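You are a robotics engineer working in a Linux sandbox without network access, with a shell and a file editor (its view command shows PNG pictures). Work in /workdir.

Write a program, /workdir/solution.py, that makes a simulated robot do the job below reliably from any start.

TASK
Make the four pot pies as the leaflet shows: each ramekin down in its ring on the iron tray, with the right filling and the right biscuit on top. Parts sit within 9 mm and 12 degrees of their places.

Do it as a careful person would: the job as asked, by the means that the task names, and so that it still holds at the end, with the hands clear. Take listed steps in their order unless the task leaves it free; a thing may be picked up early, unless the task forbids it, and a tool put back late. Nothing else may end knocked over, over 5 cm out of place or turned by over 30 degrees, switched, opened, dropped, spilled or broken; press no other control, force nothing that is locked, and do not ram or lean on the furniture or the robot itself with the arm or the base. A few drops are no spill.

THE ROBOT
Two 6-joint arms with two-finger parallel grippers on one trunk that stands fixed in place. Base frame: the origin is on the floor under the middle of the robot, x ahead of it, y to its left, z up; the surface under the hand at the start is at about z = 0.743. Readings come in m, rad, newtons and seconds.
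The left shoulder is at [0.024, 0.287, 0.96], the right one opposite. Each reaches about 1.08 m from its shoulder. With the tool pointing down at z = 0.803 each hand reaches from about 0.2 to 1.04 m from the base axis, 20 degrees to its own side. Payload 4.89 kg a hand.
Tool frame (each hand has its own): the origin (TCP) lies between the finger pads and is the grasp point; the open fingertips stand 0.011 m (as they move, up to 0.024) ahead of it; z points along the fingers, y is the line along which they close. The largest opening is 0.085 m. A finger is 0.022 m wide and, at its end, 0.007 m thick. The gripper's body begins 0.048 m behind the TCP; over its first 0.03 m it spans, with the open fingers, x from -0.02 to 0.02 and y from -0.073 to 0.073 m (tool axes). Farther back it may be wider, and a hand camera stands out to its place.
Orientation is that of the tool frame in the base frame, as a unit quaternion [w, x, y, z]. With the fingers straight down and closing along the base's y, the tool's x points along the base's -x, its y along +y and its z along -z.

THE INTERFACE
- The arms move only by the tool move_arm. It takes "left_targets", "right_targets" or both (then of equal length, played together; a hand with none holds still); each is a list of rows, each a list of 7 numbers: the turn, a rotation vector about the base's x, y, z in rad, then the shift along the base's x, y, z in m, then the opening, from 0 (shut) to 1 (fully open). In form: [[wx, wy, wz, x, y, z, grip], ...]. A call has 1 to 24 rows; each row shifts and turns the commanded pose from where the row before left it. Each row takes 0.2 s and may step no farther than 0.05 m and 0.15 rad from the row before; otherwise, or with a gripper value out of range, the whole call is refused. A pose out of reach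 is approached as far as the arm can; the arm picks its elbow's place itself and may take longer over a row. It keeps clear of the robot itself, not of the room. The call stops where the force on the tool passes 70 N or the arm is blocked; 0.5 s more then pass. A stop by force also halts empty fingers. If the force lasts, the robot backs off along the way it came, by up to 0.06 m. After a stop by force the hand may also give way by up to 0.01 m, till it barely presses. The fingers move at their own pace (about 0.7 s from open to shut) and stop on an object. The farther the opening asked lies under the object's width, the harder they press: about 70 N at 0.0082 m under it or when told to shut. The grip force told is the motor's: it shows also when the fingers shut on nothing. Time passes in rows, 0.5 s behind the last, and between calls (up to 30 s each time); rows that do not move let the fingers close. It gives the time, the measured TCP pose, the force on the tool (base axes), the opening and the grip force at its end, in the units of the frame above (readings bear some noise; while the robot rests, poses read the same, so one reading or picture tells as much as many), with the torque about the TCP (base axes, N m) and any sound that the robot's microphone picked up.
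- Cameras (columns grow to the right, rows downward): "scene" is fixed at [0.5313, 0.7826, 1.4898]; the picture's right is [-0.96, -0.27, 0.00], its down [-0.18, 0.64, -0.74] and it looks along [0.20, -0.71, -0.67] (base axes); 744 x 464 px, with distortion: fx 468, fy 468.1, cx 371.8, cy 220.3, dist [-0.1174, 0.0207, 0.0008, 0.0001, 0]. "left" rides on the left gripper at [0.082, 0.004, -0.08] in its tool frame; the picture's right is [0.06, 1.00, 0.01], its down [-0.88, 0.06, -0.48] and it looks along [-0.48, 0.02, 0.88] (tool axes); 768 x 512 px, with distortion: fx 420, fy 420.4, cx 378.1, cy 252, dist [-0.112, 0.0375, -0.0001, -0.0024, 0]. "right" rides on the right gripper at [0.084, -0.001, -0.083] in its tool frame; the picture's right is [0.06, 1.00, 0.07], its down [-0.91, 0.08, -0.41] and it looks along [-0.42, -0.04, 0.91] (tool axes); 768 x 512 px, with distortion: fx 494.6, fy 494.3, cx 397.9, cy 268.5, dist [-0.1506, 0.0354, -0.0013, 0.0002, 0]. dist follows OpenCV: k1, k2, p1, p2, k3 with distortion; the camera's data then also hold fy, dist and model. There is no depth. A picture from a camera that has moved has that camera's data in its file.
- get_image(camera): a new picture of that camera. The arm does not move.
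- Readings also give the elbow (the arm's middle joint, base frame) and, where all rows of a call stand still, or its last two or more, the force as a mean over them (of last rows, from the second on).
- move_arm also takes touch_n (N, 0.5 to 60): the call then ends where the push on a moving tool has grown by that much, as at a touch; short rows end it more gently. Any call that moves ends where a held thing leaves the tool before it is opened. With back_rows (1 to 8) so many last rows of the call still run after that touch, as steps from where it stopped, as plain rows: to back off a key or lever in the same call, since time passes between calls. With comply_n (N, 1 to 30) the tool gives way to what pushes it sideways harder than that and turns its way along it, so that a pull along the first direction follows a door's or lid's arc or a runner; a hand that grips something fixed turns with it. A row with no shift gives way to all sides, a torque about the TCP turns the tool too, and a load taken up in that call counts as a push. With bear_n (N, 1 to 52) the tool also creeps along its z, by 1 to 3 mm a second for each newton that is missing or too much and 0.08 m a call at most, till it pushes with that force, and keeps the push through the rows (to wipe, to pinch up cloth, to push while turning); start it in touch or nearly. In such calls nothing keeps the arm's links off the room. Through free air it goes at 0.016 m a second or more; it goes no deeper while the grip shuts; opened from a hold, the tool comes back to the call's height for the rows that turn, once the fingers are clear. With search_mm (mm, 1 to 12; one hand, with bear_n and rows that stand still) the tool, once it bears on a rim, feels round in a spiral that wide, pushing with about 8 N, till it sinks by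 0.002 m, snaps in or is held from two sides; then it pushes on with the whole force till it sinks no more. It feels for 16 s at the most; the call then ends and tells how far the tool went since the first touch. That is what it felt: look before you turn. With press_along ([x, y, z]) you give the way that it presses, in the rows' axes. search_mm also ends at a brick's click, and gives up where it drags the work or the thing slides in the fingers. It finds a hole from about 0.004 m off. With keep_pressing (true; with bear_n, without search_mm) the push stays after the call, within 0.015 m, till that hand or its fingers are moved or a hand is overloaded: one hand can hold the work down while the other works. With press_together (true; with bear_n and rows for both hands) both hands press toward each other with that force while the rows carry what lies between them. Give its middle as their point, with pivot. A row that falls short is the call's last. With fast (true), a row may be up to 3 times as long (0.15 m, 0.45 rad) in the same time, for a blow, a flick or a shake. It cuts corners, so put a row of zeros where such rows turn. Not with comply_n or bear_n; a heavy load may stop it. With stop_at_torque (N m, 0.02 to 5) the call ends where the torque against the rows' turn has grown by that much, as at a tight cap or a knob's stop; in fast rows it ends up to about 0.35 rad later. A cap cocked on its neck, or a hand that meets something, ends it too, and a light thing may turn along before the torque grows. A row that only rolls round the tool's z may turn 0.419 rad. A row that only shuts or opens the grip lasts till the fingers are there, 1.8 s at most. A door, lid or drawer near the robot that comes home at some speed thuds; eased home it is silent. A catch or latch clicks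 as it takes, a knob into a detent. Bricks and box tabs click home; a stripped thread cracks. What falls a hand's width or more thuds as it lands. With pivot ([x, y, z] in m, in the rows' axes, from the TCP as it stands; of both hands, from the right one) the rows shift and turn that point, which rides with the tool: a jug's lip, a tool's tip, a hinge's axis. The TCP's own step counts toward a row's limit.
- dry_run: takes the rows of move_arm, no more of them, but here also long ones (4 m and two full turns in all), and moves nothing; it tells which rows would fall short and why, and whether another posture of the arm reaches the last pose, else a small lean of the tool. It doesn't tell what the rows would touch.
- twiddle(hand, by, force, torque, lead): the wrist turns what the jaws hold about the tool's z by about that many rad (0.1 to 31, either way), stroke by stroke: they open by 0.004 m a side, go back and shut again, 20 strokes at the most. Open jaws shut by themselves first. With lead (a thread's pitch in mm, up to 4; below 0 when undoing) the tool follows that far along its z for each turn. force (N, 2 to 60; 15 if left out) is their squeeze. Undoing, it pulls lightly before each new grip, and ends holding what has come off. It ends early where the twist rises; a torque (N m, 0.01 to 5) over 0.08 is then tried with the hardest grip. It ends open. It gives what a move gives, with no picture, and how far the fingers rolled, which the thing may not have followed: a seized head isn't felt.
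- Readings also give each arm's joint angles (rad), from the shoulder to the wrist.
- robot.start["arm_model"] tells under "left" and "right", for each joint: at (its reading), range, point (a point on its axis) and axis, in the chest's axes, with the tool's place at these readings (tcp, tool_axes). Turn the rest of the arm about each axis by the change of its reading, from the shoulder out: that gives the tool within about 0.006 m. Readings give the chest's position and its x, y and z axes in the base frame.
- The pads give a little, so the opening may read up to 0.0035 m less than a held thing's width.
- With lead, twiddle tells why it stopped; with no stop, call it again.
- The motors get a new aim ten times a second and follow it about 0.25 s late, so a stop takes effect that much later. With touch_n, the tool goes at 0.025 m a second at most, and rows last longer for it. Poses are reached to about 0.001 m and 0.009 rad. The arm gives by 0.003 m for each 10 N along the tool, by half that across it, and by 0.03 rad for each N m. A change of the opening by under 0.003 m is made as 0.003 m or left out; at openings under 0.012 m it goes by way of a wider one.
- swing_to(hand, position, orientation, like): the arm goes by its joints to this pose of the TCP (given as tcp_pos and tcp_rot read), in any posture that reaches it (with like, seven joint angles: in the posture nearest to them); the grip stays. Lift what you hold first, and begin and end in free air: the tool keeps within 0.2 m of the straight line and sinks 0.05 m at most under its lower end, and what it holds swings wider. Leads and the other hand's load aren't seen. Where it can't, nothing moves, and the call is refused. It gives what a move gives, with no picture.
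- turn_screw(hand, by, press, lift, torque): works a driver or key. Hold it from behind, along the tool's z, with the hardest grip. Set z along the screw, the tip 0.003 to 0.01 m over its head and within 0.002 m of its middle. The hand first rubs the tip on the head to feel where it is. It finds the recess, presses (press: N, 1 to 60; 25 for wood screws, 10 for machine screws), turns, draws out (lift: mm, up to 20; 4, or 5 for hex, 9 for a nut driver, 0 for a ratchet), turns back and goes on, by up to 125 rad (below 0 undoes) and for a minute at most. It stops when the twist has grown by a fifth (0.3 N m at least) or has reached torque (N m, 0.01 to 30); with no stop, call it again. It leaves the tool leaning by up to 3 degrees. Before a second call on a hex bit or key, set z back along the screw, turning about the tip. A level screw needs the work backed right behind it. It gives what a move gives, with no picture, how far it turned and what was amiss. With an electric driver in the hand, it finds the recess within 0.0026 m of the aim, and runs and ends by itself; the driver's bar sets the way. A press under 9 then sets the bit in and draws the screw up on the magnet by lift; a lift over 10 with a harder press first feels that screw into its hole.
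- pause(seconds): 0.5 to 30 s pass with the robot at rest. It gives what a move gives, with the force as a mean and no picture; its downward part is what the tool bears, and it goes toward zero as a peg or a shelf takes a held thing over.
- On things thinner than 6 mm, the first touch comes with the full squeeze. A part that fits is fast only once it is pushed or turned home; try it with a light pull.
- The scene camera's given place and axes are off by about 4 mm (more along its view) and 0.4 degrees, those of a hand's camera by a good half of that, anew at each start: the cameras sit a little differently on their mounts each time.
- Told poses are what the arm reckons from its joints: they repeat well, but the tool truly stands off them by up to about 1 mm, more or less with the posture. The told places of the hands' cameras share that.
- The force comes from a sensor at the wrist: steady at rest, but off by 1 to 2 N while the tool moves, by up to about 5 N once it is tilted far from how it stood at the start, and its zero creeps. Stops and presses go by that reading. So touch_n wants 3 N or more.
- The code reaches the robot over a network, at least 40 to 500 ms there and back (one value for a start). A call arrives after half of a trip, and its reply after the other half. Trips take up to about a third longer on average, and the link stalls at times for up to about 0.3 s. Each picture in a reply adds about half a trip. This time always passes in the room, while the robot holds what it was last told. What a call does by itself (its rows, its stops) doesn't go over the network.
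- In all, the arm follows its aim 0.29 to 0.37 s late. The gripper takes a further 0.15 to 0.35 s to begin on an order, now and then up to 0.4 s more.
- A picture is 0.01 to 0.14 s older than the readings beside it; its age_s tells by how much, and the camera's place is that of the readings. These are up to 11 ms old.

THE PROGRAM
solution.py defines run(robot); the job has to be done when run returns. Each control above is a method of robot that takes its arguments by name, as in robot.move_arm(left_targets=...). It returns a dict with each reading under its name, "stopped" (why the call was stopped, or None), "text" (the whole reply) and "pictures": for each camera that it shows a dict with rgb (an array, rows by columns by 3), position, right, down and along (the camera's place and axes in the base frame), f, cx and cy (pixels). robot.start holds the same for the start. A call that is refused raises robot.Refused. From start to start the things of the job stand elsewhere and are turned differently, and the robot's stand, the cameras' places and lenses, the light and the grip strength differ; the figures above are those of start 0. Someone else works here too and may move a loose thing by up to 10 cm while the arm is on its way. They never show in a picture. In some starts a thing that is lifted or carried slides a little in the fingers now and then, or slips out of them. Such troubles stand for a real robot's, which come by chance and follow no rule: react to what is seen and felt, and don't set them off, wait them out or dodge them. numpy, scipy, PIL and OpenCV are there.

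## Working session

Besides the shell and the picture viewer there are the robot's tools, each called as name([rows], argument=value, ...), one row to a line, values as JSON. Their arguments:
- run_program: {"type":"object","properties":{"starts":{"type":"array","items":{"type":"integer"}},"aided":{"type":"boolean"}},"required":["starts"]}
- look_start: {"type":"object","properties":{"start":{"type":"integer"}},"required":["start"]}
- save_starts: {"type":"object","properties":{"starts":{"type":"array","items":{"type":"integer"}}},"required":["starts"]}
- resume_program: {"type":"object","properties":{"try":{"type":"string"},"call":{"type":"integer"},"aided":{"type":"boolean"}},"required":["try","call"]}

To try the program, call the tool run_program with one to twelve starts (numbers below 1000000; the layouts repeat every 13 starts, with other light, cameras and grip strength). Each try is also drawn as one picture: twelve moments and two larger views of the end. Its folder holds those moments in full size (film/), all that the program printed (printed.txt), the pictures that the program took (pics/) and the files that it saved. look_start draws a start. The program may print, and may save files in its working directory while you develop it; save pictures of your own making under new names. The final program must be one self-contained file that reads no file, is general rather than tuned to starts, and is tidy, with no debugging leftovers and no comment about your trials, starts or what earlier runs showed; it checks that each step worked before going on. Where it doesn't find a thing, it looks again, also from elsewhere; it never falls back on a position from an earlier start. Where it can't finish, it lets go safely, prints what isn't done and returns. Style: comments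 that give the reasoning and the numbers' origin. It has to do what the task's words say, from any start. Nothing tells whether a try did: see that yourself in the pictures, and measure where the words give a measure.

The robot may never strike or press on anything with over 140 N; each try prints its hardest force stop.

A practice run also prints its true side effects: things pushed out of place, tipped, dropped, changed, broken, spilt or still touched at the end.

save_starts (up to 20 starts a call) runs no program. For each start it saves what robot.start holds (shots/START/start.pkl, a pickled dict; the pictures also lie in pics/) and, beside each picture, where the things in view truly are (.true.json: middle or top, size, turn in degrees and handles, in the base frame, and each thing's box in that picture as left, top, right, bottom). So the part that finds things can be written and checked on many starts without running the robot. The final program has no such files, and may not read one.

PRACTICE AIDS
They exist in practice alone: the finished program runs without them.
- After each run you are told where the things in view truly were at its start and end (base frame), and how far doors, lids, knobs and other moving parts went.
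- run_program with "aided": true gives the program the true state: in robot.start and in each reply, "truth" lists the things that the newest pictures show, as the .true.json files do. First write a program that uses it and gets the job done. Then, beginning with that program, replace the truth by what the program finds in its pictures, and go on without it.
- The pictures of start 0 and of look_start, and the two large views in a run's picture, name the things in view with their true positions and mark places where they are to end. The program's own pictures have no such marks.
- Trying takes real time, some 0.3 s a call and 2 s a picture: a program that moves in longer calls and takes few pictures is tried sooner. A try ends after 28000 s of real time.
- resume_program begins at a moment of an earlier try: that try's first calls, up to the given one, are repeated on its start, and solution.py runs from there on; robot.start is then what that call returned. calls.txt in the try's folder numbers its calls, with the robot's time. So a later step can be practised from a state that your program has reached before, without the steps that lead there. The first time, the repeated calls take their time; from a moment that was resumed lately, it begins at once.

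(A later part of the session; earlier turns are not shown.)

```bash
cd /workdir; cat src/30_arm.py src/40_plan.py src/50_table.py
```

```text
# ---------------------------------------------------------------- the arms

# A pose is [x, y, z, yaw, bank, tilt]. With all angles zero the fingers point down and close
# along y. Tilt turns about the closing line and swings the fingers towards the yaw's heading.
FINGERS_DOWN = placement(turn=(0, np.pi, 0))

# From the arm model in the robot's data.
SHOULDER = np.array([0.06, 0.42, 0.96])
UPPER_ARM, FOREARM, WRIST_OFFSET, WRIST_LINK, HAND_LENGTH = 0.425, 0.392, 0.134, 0.1, 0.242
ROLL_LIMIT = 3.054
MAX_ROWS = 24
ROW_SHIFT, ROW_TURN = 0.045, 0.14  # a little under what a row may do

# Balls (x, y, z, radius) in the tool frame, sized from the scene camera's pictures: the
# gripper's body and flange, the finger links, the camera with its bracket, the cable box.
HAND_BALLS = np.array([[0, 0, -0.09, 0.042], [0, 0, -0.13, 0.045], [0, 0, -0.17, 0.045], [0, 0, -0.21, 0.05],
                       [0, 0.05, -0.07, 0.025], [0, -0.05, -0.07, 0.025],
                       [0.084, 0, -0.097, 0.026], [0.055, 0, -0.12, 0.025], [-0.042, 0, -0.1, 0.02]])
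LINK_RADIUS = 0.06


class Setback(Exception):
    """A step didn't work, but can be tried again."""


class Stuck(Exception):
    """The job can't be finished."""


def tool_frame(pose):
    return (placement(pose[:3], pose[3] * UP) @ placement(turn=(pose[4], 0, 0))
            @ placement(turn=(0, -pose[5], 0)) @ FINGERS_DOWN)


def raised(pose, height):
    return np.r_[pose[:3] + height * UP, pose[3:]]


def with_radius(points, radius):
    return np.c_[points, np.full(len(points), radius)]


class Arm:
    """One arm with its gripper and hand camera."""

    def __init__(self, robot, side):
        self.robot, self.side = robot, side
        self.sign = 1 if side == "left" else -1
        self.shoulder = SHOULDER * [1, self.sign, 1]
        # Short of the table, above the tallest bottle, and out of the other arm's way.
        self.rest = np.array([0.5, 0.52 * self.sign, 1.15, 0, 0, 0])
        self.mount = np.zeros(6)
        self.asked_opening = MAX_OPENING
        self.load = None  # the part in the fingers, placed in the tool frame
        self.setbacks = []  # the poses at which a step has gone wrong
        self.note(robot.start)

    def note(self, reply):
        w, x, y, z = reply[f"{self.side}_tcp_rot"]
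        self.tool = placement(reply[f"{self.side}_tcp_pos"], Rotation.from_quat([x, y, z, w]).as_rotvec())
        self.pose = self.pose_of(self.tool)
        self.opening = reply[f"{self.side}_grip_width"]
        self.squeeze = reply[f"{self.side}_gripper_force"]

    def bearing(self, tool):
        """Heading of the upright plane in which the upper arm and the forearm work."""
        x, y, _ = tool[:3, 3] - HAND_LENGTH * tool[:3, 2] - self.shoulder
        return np.arctan2(y, x) + self.sign * np.arcsin(min(1.0, WRIST_OFFSET / np.hypot(x, y)))

    def pose_of(self, tool):
        """The yaw is counted from the arm's bearing, so going evenly from one pose to
        another never takes the last joint through its stop."""
        yaw, bank, tilt = Rotation.from_matrix((tool @ FINGERS_DOWN)[:3, :3]).as_euler("ZXY") * [1, 1, -1]
        bearing = self.bearing(tool)
        return np.r_[tool[:3, 3], bearing + wrap(yaw - bearing), bank, tilt]

    def posture(self, pose):
        """The joints from elbow to wrist, the reach to spare, and the last joint's angle."""
        tool = tool_frame(pose)
        tool_x, tool_y, tool_z, tcp = tool[:3].T
        bearing = self.bearing(tool)
        ahead, across = heading(bearing), heading(bearing + np.pi / 2)
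        link = (tool_z @ ahead) * UP - tool_z[2] * ahead
        link /= np.linalg.norm(link)
        wrist = tcp - HAND_LENGTH * tool_z
        knee = wrist - WRIST_LINK * link
        span = knee + self.sign * WRIST_OFFSET * across - self.shoulder
        length = np.linalg.norm(span)
        fold = (UPPER_ARM ** 2 + length ** 2 - FOREARM ** 2) / (2 * UPPER_ARM * length)
        rise = np.arcsin(span[2] / length) + np.arccos(min(1.0, fold))
        elbow = self.shoulder + UPPER_ARM * (np.cos(rise) * ahead + np.sin(rise) * UP)
        roll = np.arctan2(-tool_y @ link, -tool_x @ link)
        return np.array([elbow, self.shoulder + span, knee, wrist]), UPPER_ARM + FOREARM - length, roll

    def within_reach(self, pose, spare=0.008):
        """The pose, drawn in towards the shoulder as far as it has to be."""
        pose = np.array(pose, float)
        for _ in range(5):
            lack = spare - self.posture(pose)[1]
            if lack < 0.0005:
                break
            pose[:3] -= lack * heading(self.bearing(tool_frame(pose)))
        return pose

    def balls(self, pose, opening):
        """Balls that stand for the forearm, the hand and its load."""
        tool, joints = tool_frame(pose), self.posture(pose)[0]
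        points = finger_boxes(opening).reshape(-1, 3)
        if self.load:
            points = np.r_[points, self.load.hull()]
        links = np.r_[np.linspace(joints[0], joints[1], 9), np.linspace(joints[1:3], joints[2:], 3).reshape(-1, 3)]
        return np.r_[with_radius(moved(points, tool), 0.0), with_radius(links, LINK_RADIUS),
                     np.c_[moved(HAND_BALLS[:, :3], tool), HAND_BALLS[:, 3]]]

    def play(self, rows, **options):
        """Run rows of [turn, shift]; gives the reason for a stop, or None."""
        rows = [[*map(float, row), float(self.asked_opening / MAX_OPENING)] for row in rows]
        for first in range(0, len(rows), MAX_ROWS):
            reply = self.robot.move_arm(**{f"{self.side}_targets": rows[first:first + MAX_ROWS]}, **options)
            self.note(reply)
            if reply["stopped"]:
                if "left the tool" in reply["stopped"]:
                    self.load = None
                return reply["stopped"]
        return None

    def follow(self, poses, step=ROW_SHIFT, **options):
        """Go through the poses at up to step metres a row; gives the reason for a stop, or None."""
        path = [self.pose]
        for pose in poses:
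            leg = pose - path[-1]
            # Summing the three angles errs on the safe side.
            count = int(max(np.linalg.norm(leg[:3]) / step, np.abs(leg[3:]).sum() / ROW_TURN)) + 1
            path += list(np.linspace(path[-1], pose, count + 1)[1:])
        rows = [np.r_[Rotation.from_matrix(tool_frame(b)[:3, :3] @ tool_frame(a)[:3, :3].T).as_rotvec(), (b - a)[:3]]
                for a, b in zip(path, path[1:])]
        return self.play(rows + [np.zeros(6)], **options)  # the still row lets the arm catch up

    def set_opening(self, opening):
        """The fingers may begin 1.1 s late, and their force means nothing until they are at rest."""
        self.asked_opening = np.clip(opening, 0, MAX_OPENING)
        self.play(np.zeros((7, 6)))

    def feels_something(self):
        """The motor shows up to 0.5 N in the open, and its full force when the fingers are shut on nothing."""
        return self.squeeze > 0.7 and self.opening > 0.002

    def picture(self):
        return self.robot.get_image(camera=self.side)["pictures"][self.side]

    def look(self):
        view = View(self.picture(), self.side, self.tool, self.opening)
        view.correct(self.mount)
        return view


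# ---------------------------------------------------------------- planning

# What stands on the table is kept as upright posts (x, y, top, radius). Since nothing
# overhangs, going straight up is always safe.
ROUTE_MARGIN = 0.012  # covers a part that has slid in the fingers, and the arm's lag in bends
HOVER = 0.05  # over a grip: from here the camera has the whole part in the middle of its picture
FINGER_ROOM = 0.016  # opening beyond a part's width; parts are seen to about 2 mm


def gaps(balls, posts):
    """How far each ball is beside each post, and how far above it."""
    beside = np.hypot(balls[:, :1] - posts[:, 0], balls[:, 1:2] - posts[:, 1]) - balls[:, 3:] - posts[:, 3]
    return beside, balls[:, 2:3] - balls[:, 3:] - posts[:, 2]


def route(arm, goal, posts, shunned=()):
    """Poses that lead to the goal: up, across and down.

    The way stays low, so that a part that slips out falls only a few centimetres.
    It bends round tall things, and round the shunned places, where that is worth it.
    """
    shift = goal - arm.pose
    shares = np.linspace(0, 1, int(max(apart(goal, arm.pose) / 0.025, np.abs(shift[3:]).sum() / ROW_TURN)) + 2)
    sideways = np.r_[-shift[1], shift[0], 0, 0, 0, 0]

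    def lift(pose):
        beside, above = gaps(arm.balls(pose, arm.asked_opening), posts)
        return np.max(ROUTE_MARGIN - above[beside < ROUTE_MARGIN], initial=0.0)

    def bent(bulge):
        poses = arm.pose + np.outer(shares, shift) + bulge * np.outer(np.sin(np.pi * shares), sideways)
        for _ in range(4):  # a raised hand reaches less far, and may then be over something else
            poses = np.array([arm.within_reach(pose) for pose in poses])
            lifts = ndimage.maximum_filter1d([lift(pose) for pose in poses], 3)
            if lifts.max() < 0.001:
                break
            z = poses[:, 2] + lifts
            poses[:, 2] = np.minimum(np.maximum.accumulate(z), np.maximum.accumulate(z[::-1])[::-1])  # no dips
        # Naming the two corners twice makes the hand stop there instead of cutting them.
        return np.array([arm.pose, poses[0], *poses, poses[-1], goal])

    def cost(poses):
        legs = np.diff(poses[:, :3], axis=0) * [1, 1, 3 if arm.load else 1]
        return np.linalg.norm(legs, axis=1).sum() + sum(
            0.05 for pose in poses for place in shunned if apart(pose, place) < 0.05)

    return min(map(bent, (0, 0.15, -0.15, 0.35, -0.35)), key=cost)[1:]


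class Plan(NamedTuple):
    """How to take a part to a goal. The axes of both are named so that one hold fits both."""
    cost: float
    arm: Arm
    part: Thing
    goal: Thing
    hold: np.ndarray  # the tool's frame in the part's
    width: float


def hold_for(part, grip, flip, tilt, depth):
    """The tool's frame in the part's, for fingers that reach about depth under its top."""
    across = placement(np.r_[grip.middle, 0] * part.scale, (grip.line - np.pi / 2) * UP)
    # A tilted pad dips one corner. It is set higher and farther forward, which
    # keeps that corner off the ground and the patch that touches in the middle.
    tip = np.array([PAD_HALF_WIDTH * np.sin(tilt), 0, 0.007 * abs(np.sin(tilt)) - depth])
    return (across @ placement(turn=(-grip.cant, 0, 0)) @ placement(turn=flip * UP) @ placement(tip, (0, -tilt, 0))
            @ FINGERS_DOWN @ placement((0, 0, -tip_ahead(grip.width * part.scale))))


def strain(arm, pose, opening, posts):
    """How awkward it is to work at a pose: zero with room all round, infinite if it can't be done."""
    _, spare, roll = arm.posture(raised(pose, HOVER))
    # Farther than 0.3 m across the middle, the hand would come near the resting one.
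    if spare < 0.012 or abs(roll) > ROLL_LIMIT - 0.2 or pose[1] * arm.sign < -0.3:
        return np.inf
    room = np.maximum(*gaps(arm.balls(pose, opening), posts)).min(0)
    if room.min() < 0.002:
        return np.inf
    # What has gone wrong from one side, through glare or a finger in the way, may work from another.
    setbacks = sum(apart(pose, other) < 0.03 and np.linalg.norm((pose - other)[3:]) < 0.45 for other in arm.setbacks)
    return (np.maximum(0, 1 - room / 0.02) ** 2).sum() + 0.1 * max(0, 1 - spare / 0.04) + 0.25 * setbacks


def plan_move(arms, part, goal, posts_there, posts_at_goal, depth):
    """The least awkward way for one of the arms to take the part to the goal; None if there is none."""
    def choices(thing, arm, hold, opening, posts):
        """A round thing can be taken from any side, another from those from which it looks the same."""
        for angle in np.arange(0, 2 * np.pi - 0.01, thing.shape.period or np.radians(15)):
            turned = thing.turned(angle)
            pose = arm.pose_of(turned.frame @ hold)
            if (cost := strain(arm, pose, opening, posts)) < np.inf:
                yield cost, pose[3], turned

    best = None
    # Tilting the hand by 30 degrees adds 0.11 m to its reach, but upright it grips best.
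    for tilt in np.radians([0, -10, 10, -20, 20, -30, 30, -38]):
        if best and best.cost < abs(tilt):
            break
        for arm, grip, flip in itertools.product(arms, part.shape.grips, (0, np.pi)):
            hold, width = hold_for(part, grip, flip, tilt, depth), grip.width * part.scale
            picks = list(choices(part.levelled(), arm, hold, width + FINGER_ROOM, posts_there))
            places = choices(goal, arm, hold, width + FINGER_ROOM, posts_at_goal) if picks else ()
            for (pick_cost, pick_yaw, taken), (place_cost, place_yaw, left) in itertools.product(picks, places):
                cost = pick_cost + place_cost + abs(tilt) + 0.02 * abs(place_yaw - pick_yaw)
                cost += 0.005 * abs(pick_yaw - arm.pose[3]) + 0.05 * np.linalg.norm(arm.pose[:3] - part.position)
                if not best or cost < best.cost:
                    best = Plan(cost, arm, taken, left, hold, width)
    return best


# ---------------------------------------------------------------- what is where

TALLEST = 0.28  # a sauce bottle, with some to spare
# How far under a part's top the fingers reach: half a ramekin's wall, and as little of
# the food as holds it well, since the fingers can't follow it into the ramekin.
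RAMEKIN_DEPTH, FOOD_DEPTH = 0.019, 0.010
RIM_CLEARANCE = 0.0045  # of the fingertips when they let go of food; a tilt takes up to 2.5 mm of it


def sits_at(part, goal):
    """The task allows 9 mm and 12 degrees; what the cameras may be off by is taken away from that.

    A ramekin that rests on its ring's rim leans by only 6 degrees, so it gets a closer limit.
    A filling needs no margin, since the wall keeps one that lies flat within the task's limits.
    """
    distance, angle = {RAMEKIN: (0.007, 4), FILLING: (0.009, 12)}.get(part.shape, (0.007, 9))
    return (part.name == goal.name and apart(part.position, goal.position) < distance
            and abs(part.position[2] - goal.position[2]) < distance
            and max(part.slant, abs(wrap(part.facing(goal.yaw).yaw - goal.yaw))) < np.radians(angle))


class Table:
    """What the cameras have found on the table, and what the leaflet asks for."""

    def __init__(self):
        self.tray = self.leaflet = self.tall = None
        self.parts, self.recipe = [], []

    @property
    def z(self):
        return self.tray.position[2]

    def goals(self):
        """Each part as it is to sit in the end."""
        floors = RINGS.copy()
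        for ring, name, turn in self.recipe:
            shape, scale = SHAPES[name], self.tray.scale
            top = (floors[ring] + shape.height * UP) * scale
            floors[ring, 2] += RAMEKIN_FLOOR if shape is RAMEKIN else shape.height
            yield Thing(shape, scale, self.tray.frame @ placement(top, turn * UP), name)

    def open_goals(self):
        return [goal for goal in self.goals() if not any(sits_at(part, goal) for part in self.parts)]

    def loose(self):
        return [part for part in self.parts if not any(sits_at(part, goal) for goal in self.goals())]

    def lacks(self, name):
        return sum(part.name == name for part in self.parts) < sum(goal.name == name for goal in self.goals())

    def stack_at(self, place):
        return [part for part in self.parts if apart(part.position, place) < 0.015]

    def on_top_of(self, thing):
        return [part for part in self.stack_at(thing.position) if part.position[2] > thing.position[2] + 0.012]

    def tray_has_gone(self, views):
        """Where the tray stands, 0.85 or more of its outline is clearly darker inside than outside."""
        points, beyond = np.moveaxis(TRAY.edges[:PLATE_POINTS], 1, 0)
        outwards = np.cross(beyond - points, UP) / np.linalg.norm(beyond - points, axis=1, keepdims=True)
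        inside, outside = self.tray.at([points - 0.005 * outwards, points + 0.005 * outwards])
        darker = []
        for view in views:
            view = view.without(*(part.hull() for part in self.parts))
            if (seen := view.sees(inside) & view.sees(outside)).any():
                darker += list((view.colours(outside[seen]) - view.colours(inside[seen])).max(1) > 0.3)
        return len(darker) > 15 * len(views) and np.mean(darker) < 0.6

    def has_gone(self, part, views):
        near = part.seen_by(views)[:4]
        if self.on_top_of(part) or not part.gone_from(near):
            return False
        # A ramekin's rim may hide some of its filling's outline, but not its colours.
        return part.shape is not FILLING or identified(part, near).name != part.name

    def update(self, views, area, floors):
        """Forget the parts that have gone from the area, and take in those that the views show there."""
        if self.leaflet:  # its drawings look like parts
            views = [view.without(self.leaflet.at(SHEET_CORNERS)) for view in views]
        self.parts = [part for part in self.parts if not (within(part.position, area) and self.has_gone(part, views))]
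        self.parts += [part for part in find_parts(views, self.tray.scale, area, floors)
                       if not any(rivals(part, known) for known in self.parts)]

    def renew(self, tray, views):
        """Take in a survey. What is in its place has gone wherever the tray went."""
        loose = self.loose()
        self.parts = [part if part in loose else part.moved_by(tray.frame @ np.linalg.inv(self.tray.frame))
                      for part in self.parts]
        self.tray = tray
        points, score = solid_points(views, self.z)
        self.leaflet = find_leaflet(views, points[score > SURE], self.z)
        self.tall = tall_things(points, score, self.z)
        self.update(views, WORK_AREA, [self.z, self.z + BOARD_THICKNESS])

    def posts(self, floor, without=(), wary=True):
        """Everything as posts, with one so wide that it stands for a floor at the given height.

        A thin neck or a clear cap may go unseen, so when wary, strange things count as 6 cm taller.
        """
        posts = [[0, 0, floor, 10]]
        posts += [[*part.position[:2], part.hull()[:, 2].max(), part.radius] for part in self.parts if part not in without]
        handles = self.tray.at(list(itertools.product((-0.14, -0.122, 0.122, 0.14), np.linspace(-0.035, 0.035, 5), [0.024])))
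        sheet, tall = np.zeros((0, 3)), self.tall
        if self.leaflet:
            sheet = self.leaflet.at(list(itertools.product(np.linspace(-0.5, 0.5, 12), np.linspace(0, SHEET_HEIGHT, 6))))
            tall = tall[cKDTree(sheet).query(tall)[0] > 0.04]
        if wary:
            tall = tall + np.outer(np.clip(self.z + TALLEST - tall[:, 2], 0, 0.06), UP)
        # Of a bottle only the cap may have been seen, so it is taken to be 35 mm wider all round.
        return np.r_[posts, with_radius(handles, 0.01), with_radius(sheet + 0.01 * UP, 0.02),
                     with_radius(tall + 0.015 * UP, 0.035)]

    def route_posts(self):
        """Loose parts may have been moved meanwhile, so the floor is as high as the highest of them."""
        if not self.tray:
            return np.array([[0, 0, ROUGH_TABLE_Z + TALLEST + 0.02, 10]])
        return self.posts(max([self.z + 0.03] + [part.position[2] for part in self.loose()]))

    def free_spots(self):
        """Places to put a part down for a while. Between things that stand on the table, there is table."""
        known = [part.position for part in self.parts] + list(self.tray.at(1.6 * RINGS))
        known += [self.leaflet.position] if self.leaflet else []
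        spots = ground_grid(WORK_AREA, self.z, 0.03).reshape(-1, 3)
        spots = spots[Delaunay(np.array(known)[:, :2]).find_simplex(spots[:, :2]) >= 0]
        room = 0.05  # a ramekin's radius and a finger
        off_tray = np.abs(moved(spots, np.linalg.inv(self.tray.frame))[:, :2]) > TRAY_HALF * self.tray.scale + room
        clear = gaps(with_radius(spots, room), self.posts(self.z)[1:])[0] > 0
        return spots[off_tray.any(1) & clear.all(1)]

    def plan(self, arms, part, goal):
        """How one arm takes the part to where it is let go over the goal; None if neither can."""
        stack = self.stack_at(goal.position)
        usual = RAMEKIN_DEPTH if part.shape is RAMEKIN else FOOD_DEPTH
        # Half the depth is for a part that hardly stands out, such as a biscuit on a pie.
        for depth, wary in ((usual, True), (usual, False), (usual / 2, False)):
            drop = max([0] + [base.position[2] + RIM_CLEARANCE + depth - goal.position[2]
                              for base in stack if base.shape is RAMEKIN and base is not part])
            plan = plan_move(arms, part, goal.moved_by(placement(drop * UP)),
                             self.posts(self.z, [part], wary), self.posts(self.z, [part, *stack], wary), depth)
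            if plan:
                return plan
        return None

    def plan_relay(self, arms, part):
        """How to take the part to a free spot from which it can go on to its place; None if there is no way."""
        goal = next(goal for goal in [*self.open_goals(), part] if goal.name == part.name)
        spots = sorted(self.free_spots(), key=lambda spot: max(apart(spot, arm.shoulder) for arm in arms))
        for spot, yaw in itertools.product(spots[:30:3], (goal.yaw, part.yaw)):
            # The spot may be on the board. If it isn't, the part drops by the board's thickness.
            between = replace(part, frame=placement(spot + (BOARD_THICKNESS + part.height) * UP, yaw * UP))
            if (plan := self.plan(arms, part, between)) and self.plan(arms, between, goal):
                return plan
        return None
```

```bash
cd /workdir; cat src/60_job.py
```

```text
# ---------------------------------------------------------------- the job

MAX_SURVEYS = 5
MAX_MOVES = 36  # twelve parts, relays, and a good many second tries
PLACE_HOVER = 0.035  # over where a part is let go: a filling then clears the rim by 2 cm


def survey_poses(arm, offset):
    """Two rows of views over the arm's half of the table, with the camera looking nearly straight down.

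    For the far row the hand is turned round, which puts the camera 0.16 m farther out.
    """
    row = (offset + 0.1 * np.arange(7)) * arm.sign
    near = [[0.72, y, 1.17, 0, 0, np.radians(-12)] for y in row]
    far = [[0.88, y, 1.16, arm.bearing(tool_frame([0.88, y, 1.16, 0, 0, 0])) - arm.sign * (ROLL_LIMIT - 0.17),
            0, np.radians(-25)] for y in row[::-1]]
    return [arm.within_reach(pose, 0.02) for pose in near + far]


def likeliest(fits, expected, view, felt=False):
    """The best of several fits of a part in one close view; None if even that one is no good.

    Each millimetre from where it was expected has to earn itself by one per cent of the outline.
    Clutter often fits 0.7 of an outline here, and a ramekin's floor that of a filling. So food
    has to show its colours too, unless the fingers feel it; glare on gravy can hide them.
    """
    part = max(fits, key=lambda fit: fit.support - 10 * np.linalg.norm(fit.hull() - expected.hull(), axis=1).mean())
    if part.shape is RAMEKIN:
        return part if part.support > 0.83 else None
    return part if part.support > 0.75 and (felt or name_in(view, part, shaded=True) == part.name) else None


def confirmed(part, view):
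    """The part as this view shows it; None if it isn't there, or is something else."""
    # One view tells height only by size, and a filling stays a little narrower after a grip.
    doubt = {"rise": 0.001, "growth": 0.02} if part.shape in (FILLING, ROUND) else {}
    # Several first guesses, since a rim has two edges only 3 mm apart.
    shifts = itertools.product((0, -0.003, 0.003), (0, -0.003, 0.003), [0])
    return likeliest((part.moved_by(placement(shift)).fitted([view], 0.003, **doubt) for shift in shifts), part, view)


def grip(arm, part, width):
    """Close the fingers on the part, step by step until they hold it firmly enough.

    Food is held with about 2 to 5 N, under the 7 N that dent it. A filling pushes back by 0.3 to
    1.3 N for each millimetre. A biscuit does by 5 N, and may crack if the jaws aim 2 mm into it.
    """
    if part.shape is RAMEKIN:
        openings, enough = [0.0], 0.0
    elif part.shape is FILLING:
        openings, enough = width - np.linspace(0.0028, 0.0091, 10), 2.6
    else:
        openings, enough = width - np.linspace(0.0003, 0.0018, 6), 1.5
    for opening in openings:
        if arm.asked_opening < opening + 0.0045:
            arm.set_opening(opening + 0.0045)  # the gripper makes no step under 3 mm
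        arm.set_opening(opening)
        if arm.squeeze > enough:
            break


def find_load(arm, view):
    """The held part as the view shows it; None if it isn't there. It may have slid between the pads."""
    gripped = arm.load.moved_by(arm.tool)
    edges = np.r_[gripped.edges_shown(view), gripped.near_foot(view)]

    def slid(change):
        return arm.load.moved_by(arm.tool @ placement(change[:3], change[3:]))

    def fit(x, z, swivel):
        guess = np.array([x, 0, z, 0, swivel, 0])
        change, support = fit_edges([view], lambda change: [slid(guess + change).at(edges)],
                                    [0.002, 0.0007, 0.004, 0.015, 0.05, 0.03], 0.003)
        return replace(slid(guess + change), support=support)

    guesses = itertools.product((0, -0.005, 0.005), (0, 0.004, 0.008, 0.012), (0, -0.14, 0.14))
    held = likeliest(itertools.starmap(fit, guesses), gripped, view, arm.feels_something())
    if not held:
        return None
    # Along the line of sight one view is good to 3 mm only, so a slide has to show across it.
    sight = (gripped.foot - view.position) / np.linalg.norm(gripped.foot - view.position)
    return held if np.linalg.norm(np.cross(held.foot - gripped.foot, sight)) > 0.002 else gripped


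class Cook:
    """Does the job, with one arm at a time."""

    def __init__(self, robot):
        self.arms = [Arm(robot, "left"), Arm(robot, "right")]
        self.arm = self.arms[1]  # the one that may be over the table
        self.table = Table()
        self.surveys = 0
        self.tray_in_doubt = False
        self.taken_at = None  # the pose in which the held part was gripped

    def go(self, arm, pose, all_the_way=True):
        """Bring the arm to the pose, or else only as far down towards it as is safe in any case."""
        if arm is not self.arm:  # the arms don't avoid each other
            self.go(self.arm, self.arm.rest)
            self.arm = arm
        # Food that slipped into the wrong ramekin could not be fished out again.
        shunned = [part.position for part in self.table.parts if arm.load and apart(part.position, pose) > 0.03
                   and part.shape is RAMEKIN]
        poses = route(arm, pose, self.table.route_posts(), shunned)
        if stop := arm.follow(poses if all_the_way else poses[:-1], 0.025 if arm.load else ROW_SHIFT):
            raise Setback(f"the {arm.side} arm stopped on its way: {stop}")

    def look_from(self, arm, position, yaw, tilt):
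        arm.asked_opening = MAX_OPENING
        self.go(arm, arm.within_reach([*position, yaw, 0, tilt]), all_the_way=False)
        return arm.look()

    def nearest_arm(self, place):
        return min(self.arms, key=lambda arm: apart(arm.shoulder, place))

    def survey(self, sought):
        """Look over the whole table, each time from other places."""
        if self.surveys == MAX_SURVEYS:
            raise Stuck(f"{sought} can't be found")
        offset = 0.05 - 0.02 * self.surveys
        self.surveys += 1
        views = []
        for arm in self.arms:
            arm.asked_opening = MAX_OPENING
            pictures, own = [], []
            for pose in survey_poses(arm, offset):
                self.go(arm, pose, all_the_way=False)
                pictures.append(arm.picture())
                own.append(View(pictures[-1], arm.side, arm.tool, arm.opening))
            arm.mount = calibrate_mount(pictures, arm.side, own[0].tool, arm.opening)
            for view in own:
                view.correct(arm.mount)
            views += own
        if found := find_tray(views):
            tray, mounts = found
            for arm in self.arms:
                arm.mount = arm.mount + mounts[arm.side]
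            for view in views:
                view.correct(mounts[view.side])
            # The tray is the same after a half turn. Its front is the side that faces the robot.
            self.table.renew(tray.facing(self.table.tray.yaw if self.table.tray else -np.pi / 2), views)
        self.tray_in_doubt = not found

    def read(self):
        """Read the leaflet from close by, from at least two sides since the fingers hide some of it."""
        leaflet, views = self.table.leaflet, []
        middle, yaw = leaflet.at([0, SHEET_HEIGHT / 2]), leaflet.yaw + np.pi / 2
        for back, right in ((0.2, 0), (0.2, 0.11), (0.2, -0.08), (0.26, 0.05), (0.16, 0.06), (0.16, -0.03)):
            position = middle - back * heading(yaw) + right * heading(leaflet.yaw) + back * UP
            views.append(self.look_from(self.nearest_arm(middle), position, yaw, np.radians(28)))
            leaflet = leaflet.fitted(views, 0.005, lean=0.02, growth=0.02)
            if len(views) > 1 and (recipe := read_leaflet(views, leaflet)):
                return recipe
        raise Stuck("the leaflet can't be read")

    def look_around(self, place):
        """Find the parts within 0.16 m of a place, also those that lie on the tray or on other parts."""
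        arm, table = self.nearest_arm(place), self.table
        above = np.r_[place[:2], table.z + 0.24]
        yaw = arm.bearing(tool_frame([*above, 0, 0, 0]))
        views = [self.look_from(arm, above + 0.06 * heading(yaw + turn), yaw, np.radians(-10))
                 for turn in np.arange(4) * np.pi / 2]
        self.tray_in_doubt |= table.tray_has_gone(views)
        if not self.tray_in_doubt:
            floors = table.z + np.array([0, BOARD_THICKNESS, 0.018, 0.028, 0.038, 0.048])
            table.update(views, [place[:2] - 0.16, place[:2] + 0.16], floors)

    def take(self, plan, known):
        """Grip the part where it is now, and lift it."""
        arm = plan.arm
        arm.asked_opening = min(plan.width + FINGER_ROOM, MAX_OPENING)
        self.go(arm, raised(arm.pose_of(plan.part.frame @ plan.hold), HOVER))
        self.table.parts.remove(known)
        part = confirmed(known.facing(plan.part.yaw), arm.look())
        if not part:
            raise Setback(f"the {known.name} isn't where it was")
        part = part.levelled()
        self.taken_at = arm.pose_of(part.frame @ plan.hold)
        above = arm.pose_of(part.frame @ placement(0.03 * UP) @ plan.hold)
        if arm.follow([above]) or arm.follow([self.taken_at], 0.004, touch_n=5):
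            raise Setback(f"the fingers met something at the {part.name}")
        grip(arm, part, plan.width)
        if not arm.feels_something():
            raise Setback(f"the fingers missed the {part.name}")
        squash = 1 if part.shape is RAMEKIN else min(1, arm.opening / plan.width)
        arm.load = part.moved_by(np.diag([1, squash, 1, 1]) @ np.linalg.inv(arm.tool))
        if stop := arm.follow([raised(self.taken_at, HOVER)], 0.02):
            raise Setback(f"the {part.name} didn't come up: {stop}")
        if not arm.feels_something():
            self.held_part(arm.look())

    def held_part(self, view):
        """The load as the view shows it.

        The hand counts as empty only if the load isn't felt either, since it may then be opened in mid-air.
        """
        arm, name = self.arm, self.arm.load.name
        if held := find_load(arm, view):
            return held
        if not arm.feels_something():
            arm.load = None
        raise Setback(f"the {name} isn't in the fingers as it was gripped")

    def aim(self, goal, view):
        """The goal, if the view doesn't show that its tray or ramekin has gone. Food is centred on the rim."""
        table = self.table
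        if min(apart(goal.position, ring) for ring in table.tray.at(RINGS)) > 0.015:
            return goal  # only a free spot
        if goal.shape is RAMEKIN:
            gone = table.tray_has_gone([view])
        else:
            ramekin = next(part for part in table.stack_at(goal.position) if part.shape is RAMEKIN)
            gone = ramekin.gone_from([view])
            goal = goal.moved_by(placement((ramekin.position - goal.position) * [1, 1, 0]))
        if gone:
            raise Setback(f"the place for the {goal.name} isn't where it was")
        return goal

    def put(self, plan, goal):
        """Carry the held part to its goal, put it down there and see that it sits right."""
        arm = plan.arm
        planned = arm.pose_of(plan.goal.frame @ plan.hold)
        self.go(arm, raised(planned, PLACE_HOVER))
        view = arm.look()
        held = self.held_part(view)
        target = self.aim(plan.goal, view.without(held.hull()))
        turn = placement(turn=wrap(target.yaw - held.yaw) * UP)
        pose = arm.pose_of(placement(target.foot) @ turn @ placement(-held.foot) @ arm.tool)
        if held.shape is not RAMEKIN:
            pose[2] = planned[2]  # what counts is the fingertips' height over the rim
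        self.set_down(pose)
        part = confirmed(target.moved_by(placement((goal.position - target.position) * UP)), arm.look())
        if not (part and sits_at(part, goal)):
            raise Setback(f"the {goal.name} doesn't sit in its place yet")
        self.table.parts.append(part)

    def set_down(self, pose):
        """Lower the held part to the pose, a ramekin until it bears, then let go and rise."""
        arm = self.arm
        if stop := arm.follow([np.r_[pose[:2], arm.pose[2], pose[3:]], raised(pose, 0.016)], 0.01):
            raise Setback(f"the {arm.side} arm stopped on its way down: {stop}")
        if arm.load.shape is RAMEKIN:
            arm.follow([raised(pose, -BOARD_THICKNESS - 0.004)], 0.002, touch_n=4)
        else:
            arm.follow([pose], 0.003, touch_n=4)
        self.let_go()

    def let_go(self):
        arm = self.arm
        arm.set_opening(arm.opening + 0.012)
        arm.load = None
        arm.follow([arm.within_reach(raised(arm.pose, HOVER))], 0.02)

    def put_back(self):
        """Empty the hand after a setback. What it still holds goes back where it came from."""
        if self.arm.load:
            with contextlib.suppress(Setback):  # it slipped out on the way
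                self.go(self.arm, raised(self.taken_at, PLACE_HOVER))
                return self.set_down(self.taken_at)
        return self.let_go()

    def fetch(self, goal):
        """Bring a part to the goal, or at least nearer to it. What lies in its place is dealt with first."""
        table = self.table
        loose = sorted(table.loose(), key=lambda part: apart(part.position, goal.position))
        in_the_way = [part for part in loose if apart(part.position, goal.position) < part.radius + goal.radius]
        parts = in_the_way or [part for part in loose if part.name == goal.name]
        for part in parts:
            if part.name == goal.name and (plan := table.plan(self.arms, part, goal)):
                self.take(plan, part)
                return self.put(plan, goal)
        for part in parts:
            if plan := table.plan_relay(self.arms, part):
                self.take(plan, part)
                return self.put(plan, plan.goal)
        raise Stuck(f"the {parts[0].name} can't be gripped where it lies")

    def recover(self):
        """Look where a step went wrong, and where its part has been put back."""
        place = self.arm.pose
        self.arm.setbacks.append(place)
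        self.put_back()
        self.look_around(self.arm.pose)
        if apart(place, self.arm.pose) > 0.12:
            self.look_around(place)

    def make_pies(self):
        table = self.table
        while not table.leaflet:
            self.survey("the leaflet" if table.tray else "the tray")
        table.recipe = self.read()
        for _ in range(MAX_MOVES):
            goal = next(iter(table.open_goals()), None)
            try:
                if self.tray_in_doubt:
                    self.survey("the tray")
                elif goal and table.lacks(goal.name):
                    self.survey(f"a {goal.name}")
                elif goal:
                    self.fetch(goal)
                else:  # a last look, in case a finished pie has been disturbed
                    self.look_around(table.tray.position)
                    if not self.tray_in_doubt and not table.open_goals():
                        return
            except Setback as setback:
                print(f"Looking again, because {setback}.")
                self.recover()
        raise Stuck("too many steps have gone wrong")


def run(robot):
    cook = Cook(robot)
    try:
        cook.make_pies()
        print("The four pies are made.")
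    except (Stuck, Setback, robot.Refused) as reason:
        left = ", ".join(goal.name for goal in cook.table.open_goals()) or "all parts"
        print(f"Not finished, because {reason}. Not in place: {left}.")
    with contextlib.suppress(Setback, robot.Refused):
        if cook.arm.load:
            cook.put_back()
        cook.go(cook.arm, cook.arm.rest)
```

```bash
cd /workdir; cat src/26_leaflet.py; cd dev; cat t_name.py; echo ------; cat t_survey.py; echo -----; cat debug.py; echo -----; cat rep.py; ls
```

```text
# ---------------------------------------------------------------- the leaflet

# Places on the sheet are counted in sheet widths from the middle of its lower edge,
# so its scale is its width.
SHEET_HEIGHT = 0.715
SHEET_SLOPE = np.radians(60)  # given by its stand
SHEET_CORNERS = [(-0.5, 0), (0.5, 0), (0.5, SHEET_HEIGHT), (-0.5, SHEET_HEIGHT), (-0.5, 0)]
SHEET = Shape(trace(at_height(SHEET_CORNERS, 0), 160), period=2 * np.pi)
# Where each ring's part is drawn, in the order of RINGS: the ramekins' walls in step 2,
# the fillings in steps 3 and 4, the biscuits in the view from above.
DRAWN_RAMEKINS = [(-0.144, 0.490), (-0.068, 0.472), (-0.170, 0.442), (-0.095, 0.423)]
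DRAWN_FILLINGS = [(0.095, 0.512), (0.171, 0.494), (0.309, 0.474), (0.385, 0.456)]
PLAN_SCALE = 0.779  # sheet widths per metre of the kit, in the view from above
DRAWN_BISCUITS = (0.360, 0.1515) + PLAN_SCALE * RINGS[:, :2]


def find_leaflet(views, points, table_z):
    """The sheet is the one large surface among the solid points that has its stand's slope."""
    points = points[points[:, 2] > table_z + 0.05]
    feet = points - [0, 0, table_z + 0.005]  # the stand holds the sheet 5 mm off the table
    distances = np.arange(0.3, 1.6, 0.002)

    def plane(yaw):
        distance = feet @ (heading(yaw) - UP / np.tan(SHEET_SLOPE))
        votes = ndimage.gaussian_filter1d(np.histogram(distance, distances)[0].astype(float), 1.5)
        best = distances[votes.argmax()] + 0.001
        return votes.max(), yaw, best, np.abs(distance - best) < 0.005

    votes, yaw, distance, on_plane = max(map(plane, np.radians(np.arange(-60, 61))))
    if votes < 30:  # a sheet gives a few hundred
        return None
    right = heading(yaw - np.pi / 2)
    along = np.sort(points[on_plane] @ right)
    run = max(np.split(along, np.flatnonzero(np.diff(along) > 0.012) + 1), key=len)
    low, high = np.percentile(run, [2, 98])
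    foot = distance * heading(yaw) + (low + high) / 2 * right + (table_z + 0.005) * UP
    leaflet = Thing(SHEET, high - low, placement(foot, (yaw - np.pi / 2) * UP) @ placement(turn=(SHEET_SLOPE, 0, 0)))
    near = [view for view in views if view.sees([foot + 0.05 * UP]).all()]
    return best_seen([leaflet.fitted(near, 0.012, lean=0.02, growth=0.05)]) if near else None


def printed(views, leaflet, places):
    """Log colours at places on the sheet, the paper's being zero; None if no view shows them all."""
    paper = leaflet.at(ground_grid([[-0.45, 0.05], [0.45, 0.65]], 0, 0.02)[..., :2].reshape(-1, 2))
    points = leaflet.at(places)
    colours = [view.colours(points) - np.percentile(view.colours(paper), 70, axis=0)
               for view in views if view.sees(points).all()]
    return np.mean(colours, axis=0) if colours else None


def read_biscuit(brightness, places):
    """The biscuit and quarter turn whose outline best matches a bright figure seen from above."""
    def match(choice):
        name, turn = choice
        outline = moved(PLAN_SCALE * SHAPES[name].outline, placement(turn=turn * UP))[:, :2].astype(np.float32)
        depth = [cv2.pointPolygonTest(outline, place, True) for place in places.tolist()]
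        # The black line round the figure takes about 0.003 sheet widths off it.
        return np.corrcoef(np.clip(depth, 0.001, 0.005), brightness)[0, 1]

    return max(((name, turn) for name in SHAPES if "biscuit" in name for turn in np.arange(4) * np.pi / 2),
               key=match)


def read_leaflet(views, leaflet):
    """(ring, part's name, turn on the tray) for each part, in the order of the leaflet's steps.

    None if a drawing is hidden or can't be told for sure.
    """
    spot = ground_grid([[-1, -1], [1.01, 1.01]], 0, 1 / 12)[..., :2].reshape(-1, 2)
    spot = spot[np.linalg.norm(spot, axis=1) <= 1]
    beside_arrow = np.r_[0.004 * spot - [0.015, 0], 0.004 * spot + [0.015, 0]]
    within_rim = 0.021 * spot
    walls, tops, figures = drawings = [
        [printed(views, leaflet, centre + patch) for centre in np.array(centres)]
        for centres, patch in ((DRAWN_RAMEKINS, beside_arrow), (DRAWN_FILLINGS, spot * [0.016, 0.012]),
                               (DRAWN_BISCUITS, within_rim))]
    if any(colours is None for row in drawings for colours in row):
        return None
    # Red stands about 0.55 over blue on the red ramekin, and as much under it on the blue one.
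    redness = [np.median(wall @ [1, 0, -1]) for wall in walls]
    # The kit has two fillings of each kind. The vegetable ones print about 0.18 greener.
    greenness = [np.mean(top @ [-1, 2, -1]) for top in tops]
    if np.diff(np.sort(greenness))[1] < 0.06:
        return None
    ramekins = [(ring, "red ramekin" if red > 0.28 else "blue ramekin" if red < -0.22 else "white ramekin", 0.0)
                for ring, red in enumerate(redness)]
    fillings = [(ring, "vegetable filling" if green > np.median(greenness) else "gravy filling", 0.0)
                for ring, green in enumerate(greenness)]
    biscuits = [(ring, *read_biscuit(np.exp(figure[:, 1]), within_rim)) for ring, figure in enumerate(figures)]
    return ramekins + fillings + biscuits
from close import *
import sys
def feats(view,part):
    points = part.disc(0.1, 0.45 if part.shape.period else 0.8)
    points = points[view.sees(points)]
    if len(points)<200: return None
    face = view.colours(points)
    lightness = np.median(face[:, 0]) - np.percentile(view.log[::8, ::8, 0], 85)
    if part.shape is RAMEKIN:
        redness = (np.median(view.colours(part.disc(0.94, 0.965)), 0) - np.median(face, 0)) @ [1, 0, -1]
        return [lightness,redness,0,0,0,0,0]
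    ramp = np.c_[points[:, :2] - part.position[:2], np.ones(len(points))]
    red, green, _ = (face - ramp @ np.linalg.lstsq(ramp, face, rcond=None)[0]).T
    pale, usual, carrot = np.percentile(red - green, [4, 50, 94])
    dark, middle, light = np.percentile(green, [10, 50, 90])
    return [lightness,np.median(face@[1,0,-1]),carrot-usual,light-middle,usual-pale,light-dark,carrot-pale]
if __name__=='__main__':
  E={};N={}
  for tag,kind,m,mk,e,tray in looks(sys.argv[1:]):
      q=nearest_true(m,e)
      if not q or kind=='held': continue
      v=mk(); k=kind+' '+e.name.split()[0]
      E.setdefault(k,[]).append(feats(v,q)); N.setdefault(k,Counter())[(name_in(v,q) or 'None').split()[0]]+=1
      if kind=='placed' and q.shape in (RAMEKIN,FILLING):
          sh=FILLING if q.shape is RAMEKIN else ROUND
          g=replace(q,shape=sh).moved_by(placement(UP*(-.009 if sh is FILLING else .0186)))
          k='absent on '+e.name.split()[-1 if sh is FILLING else 0]
          E.setdefault(k,[]).append(feats(v,g)); N.setdefault(k,Counter())[(name_in(v,g) or 'None').split()[0]]+=1
  print('light warm/red carrot-usual light-mid usual-pale light-dark carrot-pale')
  for k in sorted(E):
      a=np.array([x for x in E[k] if x]); print(f'{k:20}',' '.join('%5.2f..%5.2f'%(lo,hi) for lo,hi in zip(a.min(0),a.max(0)) if lo or hi),dict(N[k]))
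------
from close import *
import sys
def survey(d):
    L=pickle.load(open(d+'/looks.pkl','rb'))
    fs=[f for f in sorted(glob.glob(d+'/pics/*.png'),key=lambda f:int(os.path.basename(f).split('_')[0])) if not os.path.basename(f).startswith('000')]
    P=[loadpic(f) for f in fs[:28]]; V=[View(p,L[n+1]['side'],L[n+1]['tool'],L[n+1]['opening']) for n,p in enumerate(P)]
    c='/tmp/sv_'+os.path.basename(d)
    if not os.path.exists(c):
        mo={V[i].side:calibrate_mount(P[i:i+14],V[i].side,V[i].tool,L[i+1]['opening']) for i in (0,14)}
        W=[v.without() for v in V]
        for v in W: v.correct(mo[v.side])
        pickle.dump((mo,*(lambda t,m:((t.name,t.scale,t.frame),m,t.support))(*find_tray(W))),open(c,'wb'))
    mo,t,m2,sup=pickle.load(open(c,'rb'))
    for v,p in zip(V,P): v.correct(mo[v.side]); v.correct(m2[v.side]); v.rgb=p['rgb']
    T={(t_['name'],tuple(np.round(t_['centre'],2))):t_ for n in range(1,29) for t_ in L[n]['truth'] or []}
    tray=thing(t); tray.support=sup
    return V,tray,list(T.values()),L
if __name__=='__main__':
  S={};F=[]
  for d in sorted(x for p in sys.argv[1:] for x in glob.glob('/workdir/runs/'+p+'*')):
    V,tray,T,L=survey(d); z=tray.position[2]; S.setdefault('tray',[]).append(tray.support)
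    Q=[true_part(t,tray.scale) for t in T if t['name'] in SHAPES]
    P=find_parts(V,tray.scale,WORK_AREA,[z,z+BOARD_THICKNESS]); same=lambda p,q:p.name==q.name and apart(p.position,q.position)<.008
    for q in Q: S.setdefault(q.name,[]).append(max([p.support for p in P if same(p,q)],default=0))
    F+=[(d[-2:],p.name,round(p.support,2),p.position.round(2)) for p in P if not any(same(p,q) for q in Q)]
  print('; '.join('%s %s'%(k.split()[0],np.sort(S[k])[:3]) for k in sorted(S))); print('false',F)
-----


# ---- dev logging
import time as _time
np.set_printoptions(precision=1, suppress=True, linewidth=200)
def _wrap(owner, name, after):
    f = getattr(owner, name) if not isinstance(owner, dict) else owner[name]
    def g(*a, **k):
        r = f(*a, **k); after(r, *a, **k); return r
    if isinstance(owner, dict): owner[name] = g
    else: setattr(owner, name, g)
def _d(p, q):
    return 'None' if p is None else '%s yaw %.1f sl %.1f sup %.2f' % ((p.position - q.position) * 1000, np.degrees(wrap(p.yaw - q.yaw)), np.degrees(p.slant), p.support)
_G = globals(); _S = dict(pics=0, t=0, calls=0)
def _note(r, arm, reply):
    _S['t'] = reply['time_s']; _S['f'] = np.array(reply[arm.side + '_force']); _S['calls'] += 1
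    if 'thud' in reply.get('text', '') or 'ound' in reply.get('text', ''): print('   SOUND', [l for l in reply['text'].split('\n') if 'thud' in l or 'ound' in l])
_wrap(Arm, 'note', _note)
def _pic(r, arm): _S['pics'] += 1; _S['calls'] += 1
_wrap(Arm, 'picture', _pic)
def _fol(r, arm, poses, *a, **k):
    e = arm.pose - poses[-1]
    if r or np.abs(e[:3]).max() > .002: print('   follow', e[:3] * 1000, np.degrees(e[3:]), _S['f'], r and r[:60])
_wrap(Arm, 'follow', _fol)
_wrap(_G, 'confirmed', lambda r, part, view: (r or not _S['cook'].arm.load) and print('   conf', _S['pics'], _d(r, part), '' if r else (_d(q := part.fitted([view], .006), part), name_in(view, q, 2))))
_wrap(_G, 'find_load', lambda r, arm, view: print('   load pic', _S['pics'], _d(r, arm.load.moved_by(arm.tool)), 'F %.1f w %.1f' % (arm.squeeze, arm.opening * 1000)))
_H = []
_wrap(Arm, 'set_opening', lambda r, arm, o: _H.append((o, arm.opening, arm.squeeze)))
_grip = grip
def grip(arm, part, width):
    _H.clear(); _grip(arm, part, width)
    if part.shape is not RAMEKIN: print('   grip', ' '.join('%.1f/%.1f/F%.1f' % ((width - a) * 1000, (width - b) * 1000, f) for a, b, f in _H[::2]), 'idle', max([0] + [h[2] for h in _H[1::2]]))
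_wrap(Cook, 'read', lambda r, c: print('recipe', _S['pics'], [(n[:1] + n.split()[1][:1], round(np.degrees(t))) for _, n, t in r]))
_wrap(Cook, 'survey', lambda r, c, why: print("survey", why, c.table.tray and (c.table.tray.position * 1000, round(np.degrees(c.table.tray.yaw), 1), round(c.table.tray.scale, 3)), len(c.table.parts), [a.mount[:3] * 1000 for a in c.arms]))
_wrap(Cook, 'look_around', lambda r, c, place: print('around', _S['pics'], place[:2] * 1000, len(c.table.parts), [(p.name, p.position * 1000, round(np.degrees(p.slant))) for p in c.table.loose() if apart(p.position, place) < .2]))
_wrap(Table, 'plan', lambda r, t, arms, part, goal: print('t %.0f call %d plan' % (_S['t'], _S['calls'] - 2), part.name, part.position * 1000, r and (r.arm.side, round(r.cost, 2), np.degrees(r.arm.pose_of(r.part.frame @ r.hold)[3:]), np.degrees(r.arm.pose_of(r.goal.frame @ r.hold)[3:4]))))
import pickle as _pk
_L = {}
def _t(t): return t and (t.name, t.scale, t.frame)
def _picture(arm):
    d = arm.robot.get_image(camera=arm.side); _S['pics'] += 1; _S['calls'] += 1
    T = _S['cook'].table
    _L[_S['pics']] = dict(side=arm.side, tool=arm.tool, opening=arm.opening, asked=arm.asked_opening, squeeze=arm.squeeze, mount=arm.mount, truth=d.get('truth'), load=_t(arm.load), tray=_t(T.tray), leaflet=_t(T.leaflet), parts=[_t(p) for p in T.parts], recipe=T.recipe, call=_S['calls'] - 2)
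    return d['pictures'][arm.side]
Arm.picture = _picture
_wrap(Cook, '__init__', lambda r, c, robot: _S.update(cook=c))
_wrap(_G, 'confirmed', lambda r, part, view: _S['cook'].arm.load or _L[_S['pics']].update(expect=_t(part), seen=_t(r)))
_wrap(_G, 'find_load', lambda r, arm, view: _L[_S['pics']].update(held=_t(r)))
_wrap(Cook, 'aim', lambda r, c, goal, view: _L[_S['pics']].update(goal=_t(goal), aim=_t(r)))
def _rec(r, c):
    _S['rec'] = _S.get('rec', 0) + 1
    if _S['rec'] > 4: raise Stuck('DEBUG CAP')
_wrap(Cook, 'recover', _rec)
MAX_SURVEYS = 2
_run = run
def run(robot):
    try: _run(robot)
    finally:
        _L['tall'] = _S['cook'].table.tall
        _pk.dump(_L, open('looks.pkl', 'wb'))
        print('cpu', _time.process_time()); print(' ' * 2500)
-----
"""short report of runs: python rep.py 019"""
import sys,glob,re,pickle,numpy as np
FILL={0:'VGGV',7:'VGGV',2:'GVVG',6:'GVVG',3:'VVGG',8:'VVGG',9:'VVGG',12:'VVGG'}
def check(start,things,sc):
    """things: (name, centre, yaw, tilt)"""
    tray=[t for t in things if 'tray' in t[0]][0]; ty=tray[2]+180*round((-90-tray[2])/180); a=np.radians(ty)
    R=np.array([[np.cos(a),-np.sin(a)],[np.sin(a),np.cos(a)]]); worst={}
    for i,(x,y) in enumerate([(-1,1),(1,1),(-1,-1),(1,-1)]):
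        for name,z in ((['white','white','red','blue'][i]+' ramekin',.0142),({'V':'vegetable','G':'gravy'}[FILL.get(start%13,'GGVV')[i]]+' filling',.0122),(['round','round','heart','star'][i]+' biscuit',.035)):
            p=np.r_[R@[x*.0523,y*.0496+{'h':-.0036,'s':.0027}.get(name[0],0)],z]*sc+tray[1]
            c=[t for t in things if t[0]==name]; t=min(c,key=lambda t:np.linalg.norm(t[1]-p))
            per={'h':360,'s':72}.get(name[0]); ang=max(t[3],abs((t[2]-ty+per/2)%per-per/2) if per else 0)
            k=name.split()[1][0]; worst[k]=np.maximum(worst.get(k,0),[np.linalg.norm(t[1]-p)*1000,ang])
    ok=all(w[0]<9 and w[1]<12 for w in worst.values())
    return ('OK ' if ok else 'FAIL ')+' '.join('%s %.1fmm %.0fdeg'%(k,*w) for k,w in worst.items())
if __name__=='__main__':
  for d in sorted(x for p in sys.argv[1:] for x in glob.glob('/workdir/runs/'+p+'*')):
    txt=[l.rstrip().replace('np.float64','').replace('array','') for l in open(d+'/printed.txt') if l.strip() and not l.startswith('...')]
    L=pickle.load(open(d+'/looks.pkl','rb')); L.pop('tall'); things=[]
    for m in L.values():
        for t in m['truth'] or []:
            n=(t['name'],np.array(t['centre']),t['yaw'],t.get('tilt',0))
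            things=[o for o in things if not(o[0]==n[0] and ('tray' in n[0] or np.linalg.norm(o[1][:2]-n[1][:2])<.03))]+[n]
    print('==',d.split('/')[-1],'L%d'%(int(d.split('start')[1])%13),things and check(int(d.split('start')[1]),things,m['tray'][1]))
    sup=[(float(l.split('sup ')[1].split()[0]),l.split('[')[0].strip()) for l in txt if ' sup ' in l and 'None' not in l]
    g=[[float(f) for f in re.findall(r'F([\d.]+)',l)] for l in txt if l.startswith('   grip')]
    cost=[float(l.split("', (")[1].split(')')[0]) for l in txt if ' plan ' in l and "', (" in l]
    print('   minsup',sorted(sup)[:2],'F',' '.join('%.1f(%d)'%(max(x),len(x)) for x in g),'cost',max(cost,default=0))
    for l in txt:
        if re.match(r'Look|Not|Trace|survey [^t]|   SOUND',l) or 'None' in l or ('follow' in l and 'force on the tool chang' not in l): print('  ',l[:170])
cache.py
cam.py
close.py
collect.py
collect2.py
data.py
debug.py
log.sh
mont.py
pm.py
rep.py
replay.py
rv.py
sol.py
sub.py
t_a.py
t_around.py
t_b.py
t_ba.py
t_cal.py
t_close.py
t_col.py
t_conf.py
t_crop.py
t_feat.py
t_find.py
t_foot.py
t_leaf.py
t_leaf2.py
t_load.py
t_name.py
t_neg.py
t_ov.py
t_plan.py
t_shape.py
t_shape2.py
t_shape3.py
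t_show.py
t_size.py
t_solid.py
t_survey.py
t_sweep.py
t_sweep2.py
t_sym.py
t_tray.py
t_tray2.py
truthy.py
x1.py
x2.py
x3.py
x4.py
xbase.py
```

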